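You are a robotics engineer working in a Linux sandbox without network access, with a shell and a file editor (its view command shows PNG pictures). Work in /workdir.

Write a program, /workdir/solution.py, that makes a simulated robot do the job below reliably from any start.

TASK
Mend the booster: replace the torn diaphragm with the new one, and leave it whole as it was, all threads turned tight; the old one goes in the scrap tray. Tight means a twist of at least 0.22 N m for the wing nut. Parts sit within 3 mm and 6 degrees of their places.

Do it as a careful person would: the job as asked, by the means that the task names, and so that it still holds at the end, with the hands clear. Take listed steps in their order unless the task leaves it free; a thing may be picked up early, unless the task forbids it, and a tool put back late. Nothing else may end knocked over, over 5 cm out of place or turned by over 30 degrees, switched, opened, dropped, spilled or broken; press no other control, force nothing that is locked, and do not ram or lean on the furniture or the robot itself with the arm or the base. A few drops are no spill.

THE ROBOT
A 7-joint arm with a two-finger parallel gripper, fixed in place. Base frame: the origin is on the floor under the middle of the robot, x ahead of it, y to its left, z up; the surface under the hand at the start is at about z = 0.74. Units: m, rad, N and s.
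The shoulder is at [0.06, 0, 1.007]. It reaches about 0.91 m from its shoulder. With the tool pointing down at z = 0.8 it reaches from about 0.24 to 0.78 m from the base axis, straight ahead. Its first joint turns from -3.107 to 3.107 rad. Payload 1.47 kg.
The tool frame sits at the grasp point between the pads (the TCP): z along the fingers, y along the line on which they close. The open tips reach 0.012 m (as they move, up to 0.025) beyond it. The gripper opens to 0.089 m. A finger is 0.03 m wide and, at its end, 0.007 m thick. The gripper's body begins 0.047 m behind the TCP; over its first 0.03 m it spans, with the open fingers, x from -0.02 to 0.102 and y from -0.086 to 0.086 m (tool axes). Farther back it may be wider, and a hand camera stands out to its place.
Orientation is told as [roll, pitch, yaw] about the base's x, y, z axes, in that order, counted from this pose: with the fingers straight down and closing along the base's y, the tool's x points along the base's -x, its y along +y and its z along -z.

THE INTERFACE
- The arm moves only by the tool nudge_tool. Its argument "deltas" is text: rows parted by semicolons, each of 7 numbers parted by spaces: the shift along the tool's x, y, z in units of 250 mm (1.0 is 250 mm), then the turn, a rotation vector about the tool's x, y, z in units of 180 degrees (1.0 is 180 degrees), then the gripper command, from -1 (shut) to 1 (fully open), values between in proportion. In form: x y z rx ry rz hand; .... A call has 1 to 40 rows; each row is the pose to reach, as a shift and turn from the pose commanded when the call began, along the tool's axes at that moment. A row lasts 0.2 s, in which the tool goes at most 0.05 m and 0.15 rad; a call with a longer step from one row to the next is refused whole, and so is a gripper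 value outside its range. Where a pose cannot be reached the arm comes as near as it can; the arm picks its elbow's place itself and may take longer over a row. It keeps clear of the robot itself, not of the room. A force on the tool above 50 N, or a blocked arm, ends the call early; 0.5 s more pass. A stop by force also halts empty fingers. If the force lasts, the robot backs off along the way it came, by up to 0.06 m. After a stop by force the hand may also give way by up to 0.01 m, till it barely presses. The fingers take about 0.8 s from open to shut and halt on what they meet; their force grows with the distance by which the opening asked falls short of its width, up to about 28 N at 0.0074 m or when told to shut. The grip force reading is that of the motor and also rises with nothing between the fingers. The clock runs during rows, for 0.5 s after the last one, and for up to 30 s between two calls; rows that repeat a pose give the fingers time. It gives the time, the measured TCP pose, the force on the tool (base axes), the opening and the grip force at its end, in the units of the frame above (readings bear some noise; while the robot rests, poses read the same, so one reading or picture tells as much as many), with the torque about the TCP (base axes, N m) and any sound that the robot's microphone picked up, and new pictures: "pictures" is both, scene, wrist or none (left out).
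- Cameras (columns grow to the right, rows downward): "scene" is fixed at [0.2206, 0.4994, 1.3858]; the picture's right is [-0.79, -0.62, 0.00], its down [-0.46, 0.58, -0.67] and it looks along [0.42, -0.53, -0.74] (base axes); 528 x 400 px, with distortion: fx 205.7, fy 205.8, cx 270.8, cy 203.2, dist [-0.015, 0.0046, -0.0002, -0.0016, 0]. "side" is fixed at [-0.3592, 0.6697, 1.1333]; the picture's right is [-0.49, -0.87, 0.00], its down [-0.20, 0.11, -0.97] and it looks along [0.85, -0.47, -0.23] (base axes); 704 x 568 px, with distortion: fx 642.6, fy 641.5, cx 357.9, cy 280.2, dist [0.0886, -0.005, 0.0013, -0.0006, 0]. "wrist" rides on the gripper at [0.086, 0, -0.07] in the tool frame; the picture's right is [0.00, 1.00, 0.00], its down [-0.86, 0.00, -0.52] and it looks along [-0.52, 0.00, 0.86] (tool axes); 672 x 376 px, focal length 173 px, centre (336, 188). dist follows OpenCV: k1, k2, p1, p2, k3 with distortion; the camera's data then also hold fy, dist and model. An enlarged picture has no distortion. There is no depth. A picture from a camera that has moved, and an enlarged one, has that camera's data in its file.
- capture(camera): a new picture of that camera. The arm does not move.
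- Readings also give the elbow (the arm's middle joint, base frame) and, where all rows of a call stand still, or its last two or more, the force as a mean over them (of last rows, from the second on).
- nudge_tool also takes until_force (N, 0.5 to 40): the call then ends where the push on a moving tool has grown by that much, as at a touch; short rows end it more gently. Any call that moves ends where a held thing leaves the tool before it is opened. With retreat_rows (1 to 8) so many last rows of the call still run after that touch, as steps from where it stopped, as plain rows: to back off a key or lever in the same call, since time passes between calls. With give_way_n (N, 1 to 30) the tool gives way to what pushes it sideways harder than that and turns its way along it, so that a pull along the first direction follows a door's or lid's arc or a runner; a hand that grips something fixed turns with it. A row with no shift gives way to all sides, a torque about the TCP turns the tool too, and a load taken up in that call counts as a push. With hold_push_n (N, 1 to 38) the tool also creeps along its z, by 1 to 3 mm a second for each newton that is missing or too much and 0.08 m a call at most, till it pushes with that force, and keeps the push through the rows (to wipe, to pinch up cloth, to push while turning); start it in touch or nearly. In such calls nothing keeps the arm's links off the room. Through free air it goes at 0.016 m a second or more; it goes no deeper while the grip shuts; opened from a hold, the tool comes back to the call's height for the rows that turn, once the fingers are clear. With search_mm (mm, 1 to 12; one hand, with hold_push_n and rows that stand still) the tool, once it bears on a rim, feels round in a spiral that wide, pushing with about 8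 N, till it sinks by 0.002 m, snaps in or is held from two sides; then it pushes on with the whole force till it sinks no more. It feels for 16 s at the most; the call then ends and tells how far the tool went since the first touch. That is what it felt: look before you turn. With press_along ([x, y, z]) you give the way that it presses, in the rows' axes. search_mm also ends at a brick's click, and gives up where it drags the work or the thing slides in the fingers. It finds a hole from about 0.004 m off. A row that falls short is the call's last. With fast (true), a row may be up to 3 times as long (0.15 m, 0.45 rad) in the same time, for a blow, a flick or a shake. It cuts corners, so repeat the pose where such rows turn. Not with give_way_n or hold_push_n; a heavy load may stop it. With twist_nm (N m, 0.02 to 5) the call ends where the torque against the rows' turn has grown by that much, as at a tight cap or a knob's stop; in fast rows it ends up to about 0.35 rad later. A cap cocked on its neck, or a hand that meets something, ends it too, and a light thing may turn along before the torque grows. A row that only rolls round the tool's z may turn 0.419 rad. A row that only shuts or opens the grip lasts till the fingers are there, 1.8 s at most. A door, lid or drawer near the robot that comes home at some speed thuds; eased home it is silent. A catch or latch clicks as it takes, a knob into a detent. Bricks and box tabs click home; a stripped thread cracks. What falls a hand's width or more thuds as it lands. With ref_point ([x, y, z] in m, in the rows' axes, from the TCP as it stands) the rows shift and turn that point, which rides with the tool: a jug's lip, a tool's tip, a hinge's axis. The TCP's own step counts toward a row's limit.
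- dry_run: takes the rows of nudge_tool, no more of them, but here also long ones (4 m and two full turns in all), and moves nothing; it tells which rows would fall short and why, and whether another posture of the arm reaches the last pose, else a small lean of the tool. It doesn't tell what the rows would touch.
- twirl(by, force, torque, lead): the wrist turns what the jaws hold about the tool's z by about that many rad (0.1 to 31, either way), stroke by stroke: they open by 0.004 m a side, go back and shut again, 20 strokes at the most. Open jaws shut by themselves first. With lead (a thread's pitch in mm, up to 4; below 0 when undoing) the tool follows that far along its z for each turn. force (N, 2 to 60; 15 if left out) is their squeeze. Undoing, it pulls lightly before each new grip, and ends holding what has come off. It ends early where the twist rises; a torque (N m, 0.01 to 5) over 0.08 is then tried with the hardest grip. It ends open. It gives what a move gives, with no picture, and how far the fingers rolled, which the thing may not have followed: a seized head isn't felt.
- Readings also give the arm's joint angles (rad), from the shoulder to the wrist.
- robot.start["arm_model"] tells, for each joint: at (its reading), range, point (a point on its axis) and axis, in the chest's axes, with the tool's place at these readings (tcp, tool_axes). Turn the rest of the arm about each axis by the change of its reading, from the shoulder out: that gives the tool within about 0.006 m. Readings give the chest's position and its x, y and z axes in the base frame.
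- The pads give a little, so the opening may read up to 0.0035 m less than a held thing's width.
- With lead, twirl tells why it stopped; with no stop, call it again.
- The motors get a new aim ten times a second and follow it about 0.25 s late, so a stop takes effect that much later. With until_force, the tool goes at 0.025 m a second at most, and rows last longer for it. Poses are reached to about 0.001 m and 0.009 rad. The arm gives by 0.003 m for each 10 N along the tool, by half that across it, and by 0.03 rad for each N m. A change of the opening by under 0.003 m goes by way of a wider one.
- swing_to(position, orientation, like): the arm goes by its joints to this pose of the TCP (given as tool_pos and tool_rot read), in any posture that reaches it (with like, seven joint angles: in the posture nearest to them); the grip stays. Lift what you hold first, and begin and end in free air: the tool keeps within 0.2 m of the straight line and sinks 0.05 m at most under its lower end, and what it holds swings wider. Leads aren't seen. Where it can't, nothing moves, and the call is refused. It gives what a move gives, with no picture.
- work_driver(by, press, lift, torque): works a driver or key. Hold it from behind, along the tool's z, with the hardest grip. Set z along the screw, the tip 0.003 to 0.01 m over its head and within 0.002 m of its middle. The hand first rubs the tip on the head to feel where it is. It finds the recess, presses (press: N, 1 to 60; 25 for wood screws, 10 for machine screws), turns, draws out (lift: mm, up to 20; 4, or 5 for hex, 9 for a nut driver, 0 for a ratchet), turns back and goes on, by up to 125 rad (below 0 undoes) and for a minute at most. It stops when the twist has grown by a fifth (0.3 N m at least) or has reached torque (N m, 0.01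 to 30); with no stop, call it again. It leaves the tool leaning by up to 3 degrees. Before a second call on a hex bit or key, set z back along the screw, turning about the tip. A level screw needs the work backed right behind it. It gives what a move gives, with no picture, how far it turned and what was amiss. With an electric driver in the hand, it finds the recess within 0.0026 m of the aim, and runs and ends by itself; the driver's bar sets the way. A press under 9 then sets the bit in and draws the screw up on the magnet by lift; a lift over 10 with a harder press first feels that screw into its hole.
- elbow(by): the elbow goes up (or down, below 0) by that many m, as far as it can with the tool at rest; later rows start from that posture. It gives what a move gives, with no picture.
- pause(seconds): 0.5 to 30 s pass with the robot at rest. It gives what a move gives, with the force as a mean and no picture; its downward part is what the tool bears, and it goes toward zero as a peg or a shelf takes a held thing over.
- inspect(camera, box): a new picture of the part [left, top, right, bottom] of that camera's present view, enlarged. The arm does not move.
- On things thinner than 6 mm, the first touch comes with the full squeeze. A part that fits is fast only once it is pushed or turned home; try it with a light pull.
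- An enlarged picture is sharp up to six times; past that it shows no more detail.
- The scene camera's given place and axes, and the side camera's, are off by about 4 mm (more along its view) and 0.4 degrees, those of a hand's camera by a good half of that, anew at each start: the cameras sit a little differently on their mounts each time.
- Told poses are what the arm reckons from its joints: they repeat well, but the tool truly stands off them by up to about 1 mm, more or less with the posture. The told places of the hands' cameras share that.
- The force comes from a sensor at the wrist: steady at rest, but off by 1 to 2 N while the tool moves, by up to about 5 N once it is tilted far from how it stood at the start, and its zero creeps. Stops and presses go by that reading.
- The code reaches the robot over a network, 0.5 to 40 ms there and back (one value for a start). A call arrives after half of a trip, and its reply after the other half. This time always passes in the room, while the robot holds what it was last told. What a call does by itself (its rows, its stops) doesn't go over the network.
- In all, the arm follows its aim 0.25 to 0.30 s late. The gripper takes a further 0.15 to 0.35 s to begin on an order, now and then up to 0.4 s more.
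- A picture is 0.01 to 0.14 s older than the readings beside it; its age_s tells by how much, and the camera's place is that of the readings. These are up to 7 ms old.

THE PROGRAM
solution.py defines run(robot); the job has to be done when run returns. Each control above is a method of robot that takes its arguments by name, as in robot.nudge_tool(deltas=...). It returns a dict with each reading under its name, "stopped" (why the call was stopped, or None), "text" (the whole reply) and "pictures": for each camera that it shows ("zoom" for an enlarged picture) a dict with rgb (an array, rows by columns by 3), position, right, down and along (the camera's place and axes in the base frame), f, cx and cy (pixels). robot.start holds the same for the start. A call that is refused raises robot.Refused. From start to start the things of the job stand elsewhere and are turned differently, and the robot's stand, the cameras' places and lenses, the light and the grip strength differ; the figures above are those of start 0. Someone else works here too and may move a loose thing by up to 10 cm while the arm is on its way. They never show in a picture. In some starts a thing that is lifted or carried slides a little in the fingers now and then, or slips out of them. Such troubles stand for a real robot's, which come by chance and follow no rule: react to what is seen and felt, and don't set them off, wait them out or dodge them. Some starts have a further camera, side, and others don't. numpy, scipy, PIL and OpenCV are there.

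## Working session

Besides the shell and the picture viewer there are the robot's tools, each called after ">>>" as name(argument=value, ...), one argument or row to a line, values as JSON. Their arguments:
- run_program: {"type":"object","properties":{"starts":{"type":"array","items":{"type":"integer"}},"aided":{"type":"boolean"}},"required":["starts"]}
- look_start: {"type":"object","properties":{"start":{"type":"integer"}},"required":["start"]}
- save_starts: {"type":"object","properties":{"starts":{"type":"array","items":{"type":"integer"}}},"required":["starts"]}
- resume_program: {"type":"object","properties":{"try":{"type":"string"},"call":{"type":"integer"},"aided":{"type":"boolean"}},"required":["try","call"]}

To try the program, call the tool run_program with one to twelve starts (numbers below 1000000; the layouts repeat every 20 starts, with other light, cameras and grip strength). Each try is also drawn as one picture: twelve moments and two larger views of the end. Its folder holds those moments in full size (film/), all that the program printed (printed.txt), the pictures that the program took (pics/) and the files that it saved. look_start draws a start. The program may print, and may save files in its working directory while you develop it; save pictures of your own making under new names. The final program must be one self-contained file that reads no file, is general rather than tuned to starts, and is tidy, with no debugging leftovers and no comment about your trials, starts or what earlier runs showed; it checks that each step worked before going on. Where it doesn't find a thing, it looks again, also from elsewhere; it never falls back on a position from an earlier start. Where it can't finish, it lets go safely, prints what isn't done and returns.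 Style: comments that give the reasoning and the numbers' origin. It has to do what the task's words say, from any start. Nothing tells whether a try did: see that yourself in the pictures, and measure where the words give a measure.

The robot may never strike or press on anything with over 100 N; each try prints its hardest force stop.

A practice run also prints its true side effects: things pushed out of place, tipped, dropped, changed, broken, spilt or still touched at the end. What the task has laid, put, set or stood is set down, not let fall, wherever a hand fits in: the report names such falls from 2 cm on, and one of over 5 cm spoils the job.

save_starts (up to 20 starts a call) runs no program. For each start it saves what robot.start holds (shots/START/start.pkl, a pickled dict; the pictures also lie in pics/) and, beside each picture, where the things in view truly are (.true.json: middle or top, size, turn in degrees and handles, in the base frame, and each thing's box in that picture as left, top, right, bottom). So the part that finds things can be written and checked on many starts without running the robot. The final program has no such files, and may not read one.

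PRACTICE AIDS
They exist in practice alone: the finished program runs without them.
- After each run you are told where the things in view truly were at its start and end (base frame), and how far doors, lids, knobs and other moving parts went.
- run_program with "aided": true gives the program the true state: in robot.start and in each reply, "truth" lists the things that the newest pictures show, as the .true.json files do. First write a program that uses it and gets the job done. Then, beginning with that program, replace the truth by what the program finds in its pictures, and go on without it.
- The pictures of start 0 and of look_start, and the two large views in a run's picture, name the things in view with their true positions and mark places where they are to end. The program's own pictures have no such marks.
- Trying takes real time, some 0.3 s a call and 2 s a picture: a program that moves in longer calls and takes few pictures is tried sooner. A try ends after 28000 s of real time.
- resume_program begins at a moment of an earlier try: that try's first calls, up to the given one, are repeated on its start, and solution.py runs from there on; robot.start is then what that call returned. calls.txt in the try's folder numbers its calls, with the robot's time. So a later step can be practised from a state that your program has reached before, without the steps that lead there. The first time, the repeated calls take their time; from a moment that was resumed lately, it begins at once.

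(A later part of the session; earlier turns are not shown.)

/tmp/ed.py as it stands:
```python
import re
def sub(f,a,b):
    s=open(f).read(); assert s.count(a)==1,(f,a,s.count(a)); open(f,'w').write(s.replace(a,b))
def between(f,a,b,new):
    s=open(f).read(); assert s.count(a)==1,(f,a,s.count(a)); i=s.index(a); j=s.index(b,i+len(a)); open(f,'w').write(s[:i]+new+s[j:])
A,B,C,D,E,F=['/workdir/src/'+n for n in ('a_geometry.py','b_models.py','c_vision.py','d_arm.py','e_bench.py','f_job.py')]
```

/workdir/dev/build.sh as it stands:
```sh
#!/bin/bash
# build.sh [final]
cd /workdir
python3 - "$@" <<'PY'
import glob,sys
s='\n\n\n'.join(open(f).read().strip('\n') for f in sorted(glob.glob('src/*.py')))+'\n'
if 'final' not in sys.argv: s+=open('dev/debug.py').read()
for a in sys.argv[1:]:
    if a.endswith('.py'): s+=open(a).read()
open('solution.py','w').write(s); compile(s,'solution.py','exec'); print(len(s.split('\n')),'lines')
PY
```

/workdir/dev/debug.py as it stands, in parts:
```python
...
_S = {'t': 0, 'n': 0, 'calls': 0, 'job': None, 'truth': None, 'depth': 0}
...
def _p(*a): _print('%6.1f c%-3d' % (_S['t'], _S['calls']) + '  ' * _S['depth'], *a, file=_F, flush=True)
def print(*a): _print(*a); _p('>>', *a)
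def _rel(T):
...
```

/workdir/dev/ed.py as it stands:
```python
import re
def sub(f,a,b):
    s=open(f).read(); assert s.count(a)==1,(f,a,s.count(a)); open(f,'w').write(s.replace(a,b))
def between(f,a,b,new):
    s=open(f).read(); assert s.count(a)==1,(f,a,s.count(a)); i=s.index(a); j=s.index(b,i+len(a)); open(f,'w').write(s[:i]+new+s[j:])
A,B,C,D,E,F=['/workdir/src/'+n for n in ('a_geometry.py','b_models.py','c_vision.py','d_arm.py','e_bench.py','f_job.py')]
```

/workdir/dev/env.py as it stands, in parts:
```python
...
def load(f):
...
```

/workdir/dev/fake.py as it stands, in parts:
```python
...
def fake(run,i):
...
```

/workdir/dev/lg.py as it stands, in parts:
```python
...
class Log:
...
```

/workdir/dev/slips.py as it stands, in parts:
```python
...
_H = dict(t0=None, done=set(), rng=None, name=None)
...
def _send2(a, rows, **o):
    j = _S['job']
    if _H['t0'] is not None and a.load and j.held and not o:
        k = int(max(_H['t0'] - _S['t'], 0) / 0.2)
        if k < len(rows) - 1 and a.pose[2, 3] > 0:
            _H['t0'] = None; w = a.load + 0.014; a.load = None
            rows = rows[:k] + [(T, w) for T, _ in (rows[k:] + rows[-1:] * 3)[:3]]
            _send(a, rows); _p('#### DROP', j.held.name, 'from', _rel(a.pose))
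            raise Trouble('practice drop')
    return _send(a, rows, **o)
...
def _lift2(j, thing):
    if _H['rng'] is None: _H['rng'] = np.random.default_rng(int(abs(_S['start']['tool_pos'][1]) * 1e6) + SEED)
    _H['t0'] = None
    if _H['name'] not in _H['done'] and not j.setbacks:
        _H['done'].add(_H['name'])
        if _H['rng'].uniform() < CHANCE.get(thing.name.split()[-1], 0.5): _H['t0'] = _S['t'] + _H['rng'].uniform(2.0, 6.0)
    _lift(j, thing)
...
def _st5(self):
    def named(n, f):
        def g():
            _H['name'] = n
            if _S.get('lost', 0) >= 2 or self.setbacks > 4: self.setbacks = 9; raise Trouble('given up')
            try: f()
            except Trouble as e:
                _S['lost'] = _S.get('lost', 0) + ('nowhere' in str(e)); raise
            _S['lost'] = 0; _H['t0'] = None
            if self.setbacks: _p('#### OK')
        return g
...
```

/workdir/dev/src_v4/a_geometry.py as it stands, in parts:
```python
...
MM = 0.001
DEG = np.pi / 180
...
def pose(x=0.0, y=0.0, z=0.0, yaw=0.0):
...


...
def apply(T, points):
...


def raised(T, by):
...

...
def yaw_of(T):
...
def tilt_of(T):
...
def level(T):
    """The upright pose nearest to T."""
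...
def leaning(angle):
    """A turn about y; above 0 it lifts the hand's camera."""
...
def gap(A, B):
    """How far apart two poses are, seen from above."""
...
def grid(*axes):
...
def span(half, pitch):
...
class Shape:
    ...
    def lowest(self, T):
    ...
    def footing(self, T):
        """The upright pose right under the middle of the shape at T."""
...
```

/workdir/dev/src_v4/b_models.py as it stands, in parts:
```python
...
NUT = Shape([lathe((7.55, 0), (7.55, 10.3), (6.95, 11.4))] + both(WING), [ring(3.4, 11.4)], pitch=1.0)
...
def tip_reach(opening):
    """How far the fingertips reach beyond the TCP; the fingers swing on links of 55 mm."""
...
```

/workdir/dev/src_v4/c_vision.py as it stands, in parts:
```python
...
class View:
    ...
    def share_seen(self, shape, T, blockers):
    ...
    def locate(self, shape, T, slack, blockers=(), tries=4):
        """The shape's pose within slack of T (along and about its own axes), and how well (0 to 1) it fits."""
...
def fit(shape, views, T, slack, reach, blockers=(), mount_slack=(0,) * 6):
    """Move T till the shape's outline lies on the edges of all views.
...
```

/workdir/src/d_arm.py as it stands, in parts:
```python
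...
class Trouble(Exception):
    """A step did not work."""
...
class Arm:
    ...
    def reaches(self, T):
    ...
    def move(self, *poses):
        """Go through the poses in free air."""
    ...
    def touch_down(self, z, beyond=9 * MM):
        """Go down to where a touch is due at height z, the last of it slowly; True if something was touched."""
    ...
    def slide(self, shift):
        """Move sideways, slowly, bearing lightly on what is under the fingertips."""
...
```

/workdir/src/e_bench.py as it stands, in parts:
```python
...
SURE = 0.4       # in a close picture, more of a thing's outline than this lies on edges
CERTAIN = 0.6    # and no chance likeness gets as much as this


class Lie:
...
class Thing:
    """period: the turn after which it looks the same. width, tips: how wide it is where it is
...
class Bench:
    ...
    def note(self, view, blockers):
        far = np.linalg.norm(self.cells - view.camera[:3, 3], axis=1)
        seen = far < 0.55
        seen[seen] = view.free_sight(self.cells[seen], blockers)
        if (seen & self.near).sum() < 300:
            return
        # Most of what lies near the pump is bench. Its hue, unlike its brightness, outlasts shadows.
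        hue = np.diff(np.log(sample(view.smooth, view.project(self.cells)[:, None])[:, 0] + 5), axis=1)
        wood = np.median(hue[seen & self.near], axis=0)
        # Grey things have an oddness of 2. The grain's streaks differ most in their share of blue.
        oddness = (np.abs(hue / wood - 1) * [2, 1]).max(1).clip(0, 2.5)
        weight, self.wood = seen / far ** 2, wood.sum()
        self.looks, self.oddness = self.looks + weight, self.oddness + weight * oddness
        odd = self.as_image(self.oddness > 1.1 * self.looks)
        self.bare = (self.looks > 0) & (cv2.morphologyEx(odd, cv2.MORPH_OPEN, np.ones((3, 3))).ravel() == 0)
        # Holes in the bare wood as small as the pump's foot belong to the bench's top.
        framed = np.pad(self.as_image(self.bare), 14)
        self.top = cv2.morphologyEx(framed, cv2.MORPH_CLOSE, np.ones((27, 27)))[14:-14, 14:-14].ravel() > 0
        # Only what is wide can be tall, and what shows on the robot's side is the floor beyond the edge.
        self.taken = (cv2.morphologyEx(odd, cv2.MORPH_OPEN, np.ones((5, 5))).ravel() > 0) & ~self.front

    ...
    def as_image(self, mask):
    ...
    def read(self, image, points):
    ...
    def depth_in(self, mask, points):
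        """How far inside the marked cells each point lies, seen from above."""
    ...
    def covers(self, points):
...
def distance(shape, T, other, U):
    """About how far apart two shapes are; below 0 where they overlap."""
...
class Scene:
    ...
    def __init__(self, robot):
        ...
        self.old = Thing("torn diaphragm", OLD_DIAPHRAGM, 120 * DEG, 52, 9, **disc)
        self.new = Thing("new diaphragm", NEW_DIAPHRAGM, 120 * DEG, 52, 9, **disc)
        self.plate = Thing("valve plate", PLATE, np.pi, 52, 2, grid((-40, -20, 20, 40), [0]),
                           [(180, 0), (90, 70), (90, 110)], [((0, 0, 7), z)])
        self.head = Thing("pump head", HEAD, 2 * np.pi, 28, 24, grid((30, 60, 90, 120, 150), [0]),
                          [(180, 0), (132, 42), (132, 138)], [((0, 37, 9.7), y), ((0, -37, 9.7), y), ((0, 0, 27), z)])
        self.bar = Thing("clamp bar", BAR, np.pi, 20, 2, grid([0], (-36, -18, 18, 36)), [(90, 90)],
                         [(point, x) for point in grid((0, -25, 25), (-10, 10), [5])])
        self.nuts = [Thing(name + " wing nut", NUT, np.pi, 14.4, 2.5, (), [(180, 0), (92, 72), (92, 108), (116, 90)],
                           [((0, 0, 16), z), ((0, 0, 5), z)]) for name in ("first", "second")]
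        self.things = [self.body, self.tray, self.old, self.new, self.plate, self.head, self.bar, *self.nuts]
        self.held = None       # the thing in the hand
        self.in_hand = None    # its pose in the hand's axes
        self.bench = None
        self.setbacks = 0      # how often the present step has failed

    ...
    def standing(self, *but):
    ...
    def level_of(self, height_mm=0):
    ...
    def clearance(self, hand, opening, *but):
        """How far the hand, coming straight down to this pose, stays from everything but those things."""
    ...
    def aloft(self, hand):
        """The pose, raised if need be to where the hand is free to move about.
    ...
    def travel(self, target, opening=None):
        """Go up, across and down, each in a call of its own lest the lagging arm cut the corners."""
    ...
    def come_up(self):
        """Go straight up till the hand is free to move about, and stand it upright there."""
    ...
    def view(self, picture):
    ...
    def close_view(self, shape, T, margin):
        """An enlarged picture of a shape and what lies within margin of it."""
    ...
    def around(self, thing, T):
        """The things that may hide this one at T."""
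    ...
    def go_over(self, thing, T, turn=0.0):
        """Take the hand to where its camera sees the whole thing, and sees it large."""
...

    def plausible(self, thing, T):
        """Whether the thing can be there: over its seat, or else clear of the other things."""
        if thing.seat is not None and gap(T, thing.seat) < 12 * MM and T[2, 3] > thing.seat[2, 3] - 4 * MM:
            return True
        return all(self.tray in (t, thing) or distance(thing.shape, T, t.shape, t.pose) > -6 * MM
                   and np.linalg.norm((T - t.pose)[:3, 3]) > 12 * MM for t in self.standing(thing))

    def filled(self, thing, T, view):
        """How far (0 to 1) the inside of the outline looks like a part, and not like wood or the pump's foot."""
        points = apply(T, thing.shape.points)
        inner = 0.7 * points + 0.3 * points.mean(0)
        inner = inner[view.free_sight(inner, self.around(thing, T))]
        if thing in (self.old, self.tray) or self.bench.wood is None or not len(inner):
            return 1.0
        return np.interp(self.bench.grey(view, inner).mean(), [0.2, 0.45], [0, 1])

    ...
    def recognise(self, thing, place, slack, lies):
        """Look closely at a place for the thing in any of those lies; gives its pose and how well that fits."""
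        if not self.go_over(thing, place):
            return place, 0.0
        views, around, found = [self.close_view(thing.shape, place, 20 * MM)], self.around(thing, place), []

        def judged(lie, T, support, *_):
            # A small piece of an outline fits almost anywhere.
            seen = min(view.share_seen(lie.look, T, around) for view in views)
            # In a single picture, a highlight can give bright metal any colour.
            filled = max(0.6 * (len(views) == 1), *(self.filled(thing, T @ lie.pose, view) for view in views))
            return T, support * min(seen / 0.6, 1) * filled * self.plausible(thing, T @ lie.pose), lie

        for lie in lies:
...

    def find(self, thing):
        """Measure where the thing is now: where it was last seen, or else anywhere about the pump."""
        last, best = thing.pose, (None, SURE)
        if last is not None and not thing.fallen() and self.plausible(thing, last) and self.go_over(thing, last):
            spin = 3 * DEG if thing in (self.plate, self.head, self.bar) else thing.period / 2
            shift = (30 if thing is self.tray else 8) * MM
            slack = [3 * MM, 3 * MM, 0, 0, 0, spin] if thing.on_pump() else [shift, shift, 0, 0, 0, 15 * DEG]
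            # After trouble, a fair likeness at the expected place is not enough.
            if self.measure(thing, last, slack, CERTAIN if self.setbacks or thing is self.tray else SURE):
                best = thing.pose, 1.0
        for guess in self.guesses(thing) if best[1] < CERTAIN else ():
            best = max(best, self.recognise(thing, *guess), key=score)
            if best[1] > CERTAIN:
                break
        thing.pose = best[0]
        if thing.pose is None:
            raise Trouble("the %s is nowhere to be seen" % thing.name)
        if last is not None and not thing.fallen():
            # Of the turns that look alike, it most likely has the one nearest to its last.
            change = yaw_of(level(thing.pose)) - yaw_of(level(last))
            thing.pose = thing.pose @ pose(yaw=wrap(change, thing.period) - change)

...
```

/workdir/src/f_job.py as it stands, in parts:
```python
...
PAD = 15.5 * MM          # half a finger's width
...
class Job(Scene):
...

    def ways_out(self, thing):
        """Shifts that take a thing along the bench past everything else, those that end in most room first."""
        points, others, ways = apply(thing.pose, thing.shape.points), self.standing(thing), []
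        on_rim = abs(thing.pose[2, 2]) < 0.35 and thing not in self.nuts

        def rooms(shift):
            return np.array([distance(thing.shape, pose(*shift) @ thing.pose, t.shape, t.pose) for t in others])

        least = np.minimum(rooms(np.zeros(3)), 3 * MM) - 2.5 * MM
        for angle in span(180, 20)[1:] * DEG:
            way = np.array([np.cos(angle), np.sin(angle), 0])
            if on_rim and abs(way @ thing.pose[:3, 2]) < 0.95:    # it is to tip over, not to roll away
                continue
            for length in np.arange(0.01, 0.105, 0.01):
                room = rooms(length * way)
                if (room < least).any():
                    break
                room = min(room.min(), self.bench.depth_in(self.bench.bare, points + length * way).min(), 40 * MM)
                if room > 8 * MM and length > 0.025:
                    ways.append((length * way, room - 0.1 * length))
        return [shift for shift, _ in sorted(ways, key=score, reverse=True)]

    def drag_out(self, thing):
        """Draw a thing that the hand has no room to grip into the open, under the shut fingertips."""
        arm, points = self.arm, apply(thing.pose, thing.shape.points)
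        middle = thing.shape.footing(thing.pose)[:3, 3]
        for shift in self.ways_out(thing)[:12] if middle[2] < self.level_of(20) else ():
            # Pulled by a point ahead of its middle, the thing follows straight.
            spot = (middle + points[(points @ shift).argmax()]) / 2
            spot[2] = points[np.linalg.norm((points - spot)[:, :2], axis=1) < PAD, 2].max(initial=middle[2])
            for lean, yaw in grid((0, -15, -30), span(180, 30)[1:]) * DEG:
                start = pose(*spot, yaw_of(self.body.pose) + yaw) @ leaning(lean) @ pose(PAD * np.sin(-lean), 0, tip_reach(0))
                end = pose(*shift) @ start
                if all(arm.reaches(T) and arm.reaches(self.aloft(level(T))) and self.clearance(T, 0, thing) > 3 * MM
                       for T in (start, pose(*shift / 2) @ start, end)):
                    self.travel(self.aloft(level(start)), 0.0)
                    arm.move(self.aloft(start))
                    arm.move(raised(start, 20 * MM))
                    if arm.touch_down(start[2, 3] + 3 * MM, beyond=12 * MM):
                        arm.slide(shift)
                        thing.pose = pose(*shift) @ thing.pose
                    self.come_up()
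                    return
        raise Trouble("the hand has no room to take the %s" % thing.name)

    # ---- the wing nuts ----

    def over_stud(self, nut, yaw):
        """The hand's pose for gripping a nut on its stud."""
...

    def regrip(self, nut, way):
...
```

```bash
cd /workdir && export OMP_NUM_THREADS=1 && cp -r src dev/src_v5 && cat > /tmp/e.py <<'E'
exec(open('/workdir/dev/ed.py').read())
sub(E,'''        # Holes in the bare wood as small as the pump's foot belong to the bench's top.
''','''        # The floor can have the wood's hue. It begins with the first row that is not mostly bare.
        broken = self.as_image(self.bare).sum(1) < 0.6 * self.as_image(self.looks > 0).sum(1)
        floor = np.maximum.accumulate((self.as_image(self.front) * broken[:, None])[::self.ahead])[::self.ahead]
        self.bare &= floor.ravel() == 0
        # Holes in the bare wood as small as the pump's foot belong to the bench's top.
''')
sub(E,'''CERTAIN = 0.6    # and no chance likeness gets as much as this
''','''CERTAIN = 0.6    # and no chance likeness gets as much as this
AGREED = 0.5     # nor, on the bench, as much as this in two pictures at once
''')
between(E,'    def plausible(self, thing, T):','    def filled(','''    def rooms(self, thing, T):
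        """How far the thing, at T, is from each of the others."""
        return np.array([distance(thing.shape, T, t.shape, t.pose) for t in self.standing(thing)])

    def plausible(self, thing, T, doubt=6 * MM):
        """Whether the thing can be there: over its seat, or else sunk into nothing by more than the doubt."""
        if thing.seat is not None and gap(T, thing.seat) < 12 * MM and T[2, 3] > thing.seat[2, 3] - 4 * MM:
            return True
        return thing.shape.lowest(T) > self.level_of() - doubt and all(
            self.tray in (t, thing) or room > -doubt and np.linalg.norm((T - t.pose)[:3, 3]) > 12 * MM
            for t, room in zip(self.standing(thing), self.rooms(thing, T)))

    def steady(self, thing, lie, T, doubt):
        """Whether the thing can stay in that lie at T: level on the bench, or else against another thing."""
        U = T @ lie.pose
        flat = tilt_of(T) < 8 * DEG and T[2, 3] < self.level_of() + doubt
        return (self.plausible(thing, U, doubt) and self.bench.covers(thing.shape.footing(U)[None, :3, 3])[0]
                and (flat or self.rooms(thing, U).min() < doubt))

''')
between(E,'        def judged(lie, T, support, *_):','    def find(self','''        def judged(lie, T, support, doubt):
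            # A small piece of an outline fits almost anywhere.
            seen = min(view.share_seen(lie.look, T, around) for view in views)
            # In a single picture, a highlight can give bright metal any colour.
            filled = max(0.6 * (len(views) == 1), *(self.filled(thing, T @ lie.pose, view) for view in views))
            return T, support * min(seen / 0.6, 1) * filled * self.steady(thing, lie, T, doubt), lie

        for lie in lies:
            fits.append((*views[0].locate(lie.look, place, np.minimum(slack, lie.period / 2), around), lie))
            found.append(judged(lie, *fits[-1][:2], 3 * MM))
            if found[0][1] > CERTAIN or thing is self.tray:
                return found[0][:2]
        if max(map(score, found)) < CERTAIN:    # it may lie on the pump's foot or in the tray, or lean on something
            askew = [10 * MM, 10 * MM, 7 * MM, 24 * DEG, 24 * DEG, 15 * DEG]
            found += [judged(lie, *views[0].locate(lie.look, raised(T, 4 * MM), askew, around), 6 * MM)
                      for T, support, lie in sorted(fits, key=score)[-2:] if support > SURE / 2]
        T, support, lie = max(found, key=score)
        # One picture tells little about depth and tilt, so a second one from another side has to agree.
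        if support < SURE or not self.go_over(thing, T @ lie.pose, np.pi / 2):
            return T @ lie.pose, 0.0
        views.append(self.close_view(thing.shape, T @ lie.pose, 10 * MM))
        near = np.r_[[5 * MM] * 3, [7 * DEG] * 3]
        trials = (T, near), (T, near * [1, 1, 0, 0, 0, 1]), (views[1].locate(lie.look, T, near, around)[0], near)
        T, support, _ = max((judged(lie, *fit(lie.look, views, *trial, 3 * MM, around)[:2], 3 * MM)
                             for trial in trials), key=score)
        return T @ lie.pose, support

''')
sub(E,'''        views, around, found = [self.close_view(thing.shape, place, 20 * MM)], self.around(thing, place), []
''','''        views, around, fits, found = [self.close_view(thing.shape, place, 20 * MM)], self.around(thing, place), [], []
''')
sub(E,'''            if best[1] > CERTAIN:
                break
        thing.pose = best[0]''','''            if best[1] > CERTAIN or best[1] > AGREED and thing is not self.old and best[0][2, 3] < self.level_of(50):
                break
        thing.pose = best[0]''')
sub(E,'''        self.nuts = [Thing(name + " wing nut", NUT, np.pi, 14.4, 2.5, (), [(180, 0), (92, 72), (92, 108), (116, 90)],
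                           [((0, 0, 16), z), ((0, 0, 5), z)]) for name in ("first", "second")]''',
'''        self.nuts = [Thing(name + " wing nut", NUT, np.pi, 14.4, 2.5, grid((-35, -18, 18, 35), [0]),
                           [(180, 0), (92, 72), (92, 108), (116, 90)], [((0, 0, 16), z), ((0, 0, 5), z)])
                     for name in ("first", "second")]''')
between(F,'    def ways_out(self, thing):','    # ---- the wing nuts','''    def ways_out(self, thing):
        """Shifts that take a thing along the bench past everything else, those that end in most room first."""
        points, ways = apply(thing.pose, thing.shape.points), []
        on_rim = abs(thing.pose[2, 2]) < 0.35 and thing not in self.nuts
        least = np.minimum(self.rooms(thing, thing.pose), 3 * MM) - 2.5 * MM
        for angle in span(180, 20)[1:] * DEG:
            way = np.array([np.cos(angle), np.sin(angle), 0])
            if on_rim and abs(way @ thing.pose[:3, 2]) < 0.95:    # it is to tip over, not to roll away
                continue
            for length in np.arange(0.01, 0.105, 0.01):
                rooms = self.rooms(thing, pose(*length * way) @ thing.pose)
                if (rooms < least).any():
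                    break
                room = min(rooms.min(), self.bench.depth_in(self.bench.bare, points + length * way).min(), 40 * MM)
                if room > 8 * MM and length > 0.025:
                    ways.append((length * way, room - 0.1 * length))
        return [shift for shift, _ in sorted(ways, key=score, reverse=True)]

    def drag_out(self, thing):
        """Draw a thing that the hand has no room to grip into the open, under the shut fingertips."""
        arm, points = self.arm, apply(thing.pose, thing.shape.points)
        top = points[points[:, 2] > points[:, 2].max() - 4 * MM]
        for shift in self.ways_out(thing)[:12] if points[:, 2].min() < self.level_of(20) else ():
            # Pulled by a point ahead of its middle, the thing follows straight.
            spot = np.r_[(0.6 * top.mean(0) + 0.4 * top[(top @ shift).argmax()])[:2], top[:, 2].max()]
            for lean, yaw in grid((0, -15, -30), span(180, 30)[1:]) * DEG:
                start = pose(*spot, yaw_of(self.body.pose) + yaw) @ leaning(lean)
                start = start @ pose(-PAD * np.sin(lean), 0, tip_reach(0))
                end = pose(*shift) @ start
                if all(arm.reaches(T) and arm.reaches(self.aloft(level(T))) and self.clearance(T, 0, thing) > 3 * MM
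                       for T in (start, pose(*shift / 2) @ start, end)):
                    self.travel(self.aloft(level(start)), 0.0)
                    arm.move(self.aloft(start))
                    arm.move(raised(start, 20 * MM))
                    if arm.touch_down(start[2, 3] + 3 * MM, beyond=spot[2] - self.level_of(2)):
                        arm.slide(shift)
                        thing.pose = pose(*shift) @ thing.pose
                    self.come_up()
                    return
        raise Trouble("the hand has no room to take the %s" % thing.name)

''')
E
python3 /tmp/e.py && cat > /tmp/b.py <<'E'
exec(open('/workdir/dev/fake.py').read())
ims=[]
for d in sorted(glob.glob('/workdir/runs/02[468]_*')):
    st=sorted(glob.glob(d+'/state*.pkl'))
    for i in (1,int(st[min(6,len(st)-1)][-6:-4])):
        try: R=pickle.load(open(d+'/state%02d.pkl'%i,'rb'))['bench']
        except Exception as e: continue
        bare=R['bare'].reshape(111,151); seen=(R['looks']>0).reshape(111,151)
        share=bare.sum(1)/np.maximum(seen.sum(1),1); n=(np.arange(111)-55)*6
        print(d[-11:],i,'inside min %.2f'%share[(n<-100)&(n>-200)].min(),'beyond',share[(n<-200)&(n>-235)][::-1].round(2))
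E
python3 /tmp/b.py
```

```text
024_start46 1 inside min 0.95 beyond [0.93 0.5  0.41 0.41 0.39 0.35]
024_start46 6 inside min 0.95 beyond [1.   0.32 0.23 0.19 0.14 0.13]
024_start47 1 inside min 0.93 beyond [0.96 0.65 0.41 0.38 0.34 0.39]
024_start47 6 inside min 0.93 beyond [1.   0.53 0.33 0.27 0.21 0.19]
024_start48 1 inside min 0.96 beyond [1.   0.34 0.18 0.14 0.08 0.12]
024_start48 6 inside min 0.96 beyond [1.   0.23 0.16 0.13 0.1  0.07]
024_start49 1 inside min 0.94 beyond [0.83 0.43 0.38 0.39 0.28 0.27]
024_start49 6 inside min 0.94 beyond [0.92 0.26 0.24 0.23 0.15 0.13]
024_start50 1 inside min 0.94 beyond [0.96 0.42 0.24 0.2  0.18 0.22]
024_start50 6 inside min 0.94 beyond [1.   0.26 0.11 0.09 0.08 0.06]
024_start51 1 inside min 0.93 beyond [0.91 0.44 0.38 0.34 0.28 0.28]
024_start51 6 inside min 0.93 beyond [0.98 0.38 0.34 0.3  0.25 0.25]
024_start52 1 inside min 0.94 beyond [0.86 0.27 0.13 0.12 0.12 0.13]
024_start52 6 inside min 0.94 beyond [0.89 0.21 0.13 0.12 0.13 0.14]
024_start53 1 inside min 0.94 beyond [1.   0.5  0.38 0.35 0.3  0.3 ]
024_start53 6 inside min 0.94 beyond [1.   0.53 0.4  0.37 0.34 0.33]
024_start54 1 inside min 0.94 beyond [1.   0.49 0.44 0.42 0.41 0.44]
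024_start54 6 inside min 0.94 beyond [1.   0.28 0.27 0.25 0.25 0.29]
024_start55 1 inside min 0.92 beyond [0.93 0.26 0.16 0.13 0.13 0.17]
024_start55 6 inside min 0.92 beyond [1.   0.2  0.1  0.07 0.06 0.05]
024_start56 1 inside min 0.90 beyond [0.68 0.11 0.11 0.12 0.13 0.1 ]
024_start56 6 inside min 0.91 beyond [0.9  0.25 0.2  0.19 0.19 0.12]
024_start57 1 inside min 0.95 beyond [0.73 0.35 0.25 0.19 0.17 0.16]
024_start57 6 inside min 0.96 beyond [0.87 0.38 0.25 0.19 0.18 0.1 ]
/026_start0 1 inside min 0.92 beyond [0.89 0.2  0.08 0.06 0.04 0.1 ]
/026_start0 6 inside min 0.92 beyond [1.   0.16 0.12 0.11 0.11 0.12]
/026_start1 1 inside min 0.93 beyond [1.   0.47 0.36 0.33 0.33 0.28]
/026_start1 6 inside min 0.93 beyond [1.   0.6  0.48 0.48 0.45 0.43]
026_start13 1 inside min 0.94 beyond [0.9  0.5  0.41 0.4  0.39 0.39]
026_start13 6 inside min 0.94 beyond [1.   0.58 0.4  0.38 0.34 0.37]
026_start16 1 inside min 0.90 beyond [0.93 0.16 0.15 0.16 0.19 0.22]
026_start16 6 inside min 0.91 beyond [0.96 0.29 0.27 0.27 0.27 0.22]
026_start19 1 inside min 0.95 beyond [1.   0.43 0.38 0.35 0.36 0.31]
026_start19 6 inside min 0.95 beyond [1.   0.42 0.33 0.3  0.33 0.25]
/026_start2 1 inside min 0.92 beyond [0.9  0.25 0.24 0.22 0.23 0.23]
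/026_start2 6 inside min 0.93 beyond [1.   0.21 0.2  0.15 0.14 0.13]
/026_start3 1 inside min 0.95 beyond [0.95 0.49 0.4  0.36 0.34 0.33]
/026_start3 6 inside min 0.95 beyond [1.   0.29 0.23 0.19 0.21 0.23]
/026_start4 1 inside min 0.96 beyond [1.   0.48 0.38 0.33 0.32 0.31]
/026_start4 6 inside min 0.96 beyond [1.   0.31 0.21 0.17 0.14 0.17]
/026_start6 1 inside min 0.96 beyond [0.9  0.52 0.41 0.41 0.43 0.47]
/026_start6 6 inside min 0.96 beyond [0.97 0.34 0.19 0.18 0.18 0.21]
/026_start7 1 inside min 0.93 beyond [0.94 0.35 0.31 0.27 0.27 0.28]
/026_start7 6 inside min 0.93 beyond [1.   0.28 0.25 0.19 0.17 0.17]
/028_start0 1 inside min 0.92 beyond [0.91 0.21 0.12 0.09 0.06 0.09]
/028_start0 1 inside min 0.92 beyond [0.91 0.21 0.12 0.09 0.06 0.09]
/028_start1 1 inside min 0.93 beyond [1.   0.54 0.44 0.41 0.34 0.3 ]
/028_start1 6 inside min 0.93 beyond [1.   0.55 0.49 0.46 0.46 0.49]
/028_start2 1 inside min 0.92 beyond [0.88 0.26 0.24 0.22 0.23 0.25]
/028_start2 6 inside min 0.93 beyond [0.98 0.2  0.18 0.14 0.15 0.12]
/028_start3 1 inside min 0.95 beyond [0.95 0.49 0.43 0.37 0.34 0.31]
/028_start3 4 inside min 0.95 beyond [1.   0.53 0.47 0.42 0.41 0.37]
/028_start4 1 inside min 0.96 beyond [1.   0.45 0.35 0.33 0.34 0.29]
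/028_start4 4 inside min 0.96 beyond [1.   0.46 0.38 0.36 0.39 0.36]
/028_start5 1 inside min 0.86 beyond [0.84 0.51 0.38 0.32 0.32 0.29]
/028_start5 3 inside min 0.86 beyond [0.84 0.51 0.38 0.32 0.32 0.29]
/028_start6 1 inside min 0.96 beyond [0.94 0.55 0.43 0.4  0.43 0.47]
/028_start6 6 inside min 0.96 beyond [1.   0.44 0.31 0.27 0.26 0.29]
/028_start7 1 inside min 0.93 beyond [0.94 0.35 0.31 0.26 0.27 0.26]
/028_start7 2 inside min 0.93 beyond [0.94 0.35 0.31 0.26 0.27 0.26]
```

```bash
cd /workdir && sed -i 's/self.as_image(self.bare).sum(1) < 0.6 \*/self.as_image(self.bare).sum(1) < 0.7 */' src/e_bench.py && for d in runs/01[458]_* runs/02[24]_*; do grep -H -B7 "slipped out" $d/log.txt 2>/dev/null | grep -v locate | cut -c1-170 | sed 's/runs\///; s/.log.txt//' | tail -6; done | head -120
```

```text
015_start19- 324.0 c144     glide 0.9548 -> True (0.1 -0.0 215.2 y-179.9 t0.1) F[-0.2  0.2 -1.1] Tz0.00 w28.2 j7 1.18
015_start19- 324.0 c144   park pump head
015_start19- 331.6 c147     set_down (-200.0 40.0 0.0 y180.0 t0.0)
015_start19- 331.6 c148       check_hold  ->  [  0.61   0.16 -48.33  -0.33   0.18 179.91] truth [0.393, 0.533, 0.823] y135.0 t0
015_start19- 335.0 c150           !! ['stopped in row 4: the held thing left the tool; the commanded pose is now the measured one']
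015_start19: 335.0 c150 >> Could not take off the pump head: the part slipped out of the fingers
015_start21- 446.7 c216     glide 0.7722 -> True (120.8 -66.9 31.2 y166.8 t0.1) F[-0.6  0.  -0.2] Tz0.01 w71.9 j7 1.52
015_start21- 449.0 c217     shut_on new diaphragm ->  (121.0 -66.9 31.5 y166.9 t0.1) F[-0.5  0.2 -0.3] Tz0.01 w51.5 j7 1.52
015_start21- 449.9 c218     glide 0.7822 -> True (120.7 -67.2 42.1 y166.9 t0.1) F[-0.6  0.  -1.2] Tz0.00 w51.5 j7 1.53
015_start21- 449.9 c218   insert new diaphragm 78.5000 72.0000
015_start21- 451.8 c219       !! ['stopped in row 5: the held thing left the tool; the commanded pose is now the measured one']
015_start21: 451.8 c219 >> Could not put on the new diaphragm: the part slipped out of the fingers
015_start5- 433.0 c210     glide 0.7710 -> True (-23.5 -134.5 31.4 y-177.0 t0.2) F[0.  0.1 0.8] Tz0.01 w72.0 j7 1.37
015_start5- 434.7 c211     shut_on new diaphragm ->  (-23.4 -134.3 31.6 y-177.1 t0.2) F[ 0.1 -0.3  0.8] Tz0.01 w52.1 j7 1.38
015_start5- 435.7 c212     glide 0.7810 -> True (-23.9 -134.6 41.4 y-177.1 t0.2) F[ 0.  -0.2  0.1] Tz0.00 w52.1 j7 1.53
015_start5- 435.7 c212   insert new diaphragm 78.5000 72.0000
015_start5- 440.1 c214       !! ['heard: thud', 'stopped in row 12: the held thing left the tool; the commanded pose is now the measured one']
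015_start5: 440.1 c214 >> Could not put on the new diaphragm: the part slipped out of the fingers
018_start30- 617.6 c326     settle (-160.5 -19.7 43.0 y0.0 t0.0) ->  (-160.2 -19.5 42.7 y0.0 t0.2) F[-0.1 -0.5  0.2] Tz0.00 w39.9 j7 -1.49
018_start30- 619.1 c328     glide 0.7667 -> True (-160.9 -19.5 27.2 y0.0 t0.2) F[-0.1 -0.2  0.3] Tz-0.01 w39.9 j7 -1.50
018_start30- 620.8 c329     shut_on clamp bar ->  (-160.7 -19.5 26.0 y0.0 t0.1) F[-0.2 -0.3 -0.1] Tz-0.01 w20.1 j7 -1.50
018_start30- 621.8 c330     glide 0.7767 -> True (-161.0 -19.8 37.2 y0.0 t0.2) F[-0.3  0.  -0.4] Tz-0.01 w20.1 j7 -1.50
018_start30- 621.8 c330   insert clamp bar 158.8000 136.0000
018_start30: 623.2 c331 >> Could not put on the clamp bar: the part slipped out of the fingers
022_start37- 515.8 c275     glide 0.7666 -> True (-160.7 -0.8 27.1 y0.5 t0.2) F[-0.1  0.2 -0.4] Tz0.00 w40.3 j7 -0.50 el -0.04
022_start37- 517.9 c276     shut_on clamp bar ->  (-160.7 -0.8 27.1 y-0.0 t0.2) F[-0.1  0.3 -0.3] Tz0.01 w19.9 j7 -0.50 el -0.04
022_start37- 518.8 c277     glide 0.7766 -> True (-161.0 -0.7 36.6 y-0.0 t0.2) F[ 0.2  0.1 -1. ] Tz0.00 w19.9 j7 -0.50 el -0.04
022_start37- 518.8 c277   insert clamp bar 158.8000 136.0000
022_start37- 520.6 c278       !! ['stopped in row 5: the held thing left the tool; the commanded pose is now the measured one']
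022_start37: 520.6 c278 >> Could not put on the clamp bar: the part slipped out of the fingers
022_start43- 321.0 c142   pick_up pump head
022_start43- 321.0 c142     best_grasp pump head ->  [  0.     0.    48.75   0.     0.   180.  ] w48 True
022_start43- 326.8 c147     settle (0.0 0.1 168.6 y-179.9 t0.0) ->  (-0.7 0.5 168.7 y-179.7 t0.1) F[ 0.3 -0.2 -0.1] Tz-0.01 w47.9 j7 1.39 el -0.01
022_start43- 328.5 c149     glide 0.8924 -> True (-0.7 0.7 153.4 y-179.7 t0.1) F[ 0.4 -0.2  0.1] Tz-0.01 w47.9 j7 1.39 el -0.01
022_start43- 330.2 c150     shut_on pump head ->  (-0.3 0.6 153.4 y-179.7 t0.2) F[ 0.5 -0.2 -0. ] Tz-0.01 w28.1 j7 1.40 el -0.01
022_start43: 333.3 c151 >> Could not take off the pump head: the part slipped out of the fingers
022_start44- 290.8 c118     best_grasp clamp bar ->  [  0.     0.    26.98   0.     0.   180.  ] w40 True
022_start44- 294.9 c121     settle (-0.4 -0.3 179.0 y-179.9 t0.0) ->  (-0.4 -0.2 178.9 y180.0 t0.3) F[ 0.3 -0.7 -0.6] Tz0.00 w40.0 j7 1.31 el 0.03
022_start44- 296.5 c123     glide 0.9029 -> True (-0.5 0.4 162.5 y180.0 t0.3) F[ 0.1 -0.9 -0.5] Tz0.00 w40.0 j7 1.30 el 0.03
022_start44- 298.2 c124     shut_on clamp bar ->  (-0.5 0.4 162.5 y180.0 t0.2) F[ 0.  -0.9 -0.2] Tz0.00 w20.0 j7 1.30 el 0.03
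022_start44- 300.3 c125         !! ['stopped in row 7: the held thing left the tool; the commanded pose is now the measured one']
022_start44: 300.3 c125 >> Could not take off the clamp bar: the part slipped out of the fingers
024_start50- 553.9 c281   pick_up clamp bar
024_start50- 553.9 c281     best_grasp clamp bar ->  [  0.     0.    26.98   0.     0.   180.  ] w40 True
024_start50- 558.3 c284     settle (-159.7 -20.2 43.0 y-0.0 t0.0) ->  (-159.9 -20.2 42.1 y-0.1 t0.2) F[-0.6  0.5 -0.5] Tz0.00 w40.1 j7 -1.35 el -0.01
024_start50- 559.8 c286     glide 0.7663 -> True (-160.2 -19.5 26.7 y-0.1 t0.2) F[-0.5  0.5  0.2] Tz0.01 w40.1 j7 -1.35 el -0.01
024_start50- 561.5 c287     shut_on clamp bar ->  (-160.3 -19.4 26.8 y-0.1 t0.2) F[-0.7  0.2  0.2] Tz0.00 w19.9 j7 -1.35 el -0.01
024_start50: 562.5 c288 >> Could not put on the clamp bar: the part slipped out of the fingers
```

```bash
cd /workdir && python3 - <<'E'
exec(open('/workdir/dev/ed.py').read())
f='/workdir/dev/slips.py'
sub(f,"""    j = _S['job']
    if _H['t0']""","""    j = _S['job']
    if _S['t'] > _H.get('cap', 1e9): _H['cap'] = 1e9; j.setbacks = 9; raise Trouble('out of time')
    if _H['t0']""")
sub(f,"""_p('#### DROP', j.held.name, 'from', _rel(a.pose))""","""_p('#### DROP', j.held.name, 'from', _rel(a.pose)); _H['cap'] = _S['t'] + 420""")
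sub(f,"""_S['lost'] = 0; _H['t0'] = None
""","""_S['lost'] = 0; _H['t0'] = None; _H['cap'] = 1e9
""")
sub(f,"uniform(2.0, 6.0)","uniform(1.5, 5.5)")
sub(f,"_S.get('lost', 0) >= 2","_S.get('lost', 0) >= 1")
E
cat > /tmp/plan.py <<'E'

SEED = 2
CHANCE = dict(nut=0.1, bar=0.7, head=0.55, plate=0.7, diaphragm=0.8)
LAST = 11
E
dev/build.sh /tmp/plan.py dev/slips.py
```

```text
2005 lines
```

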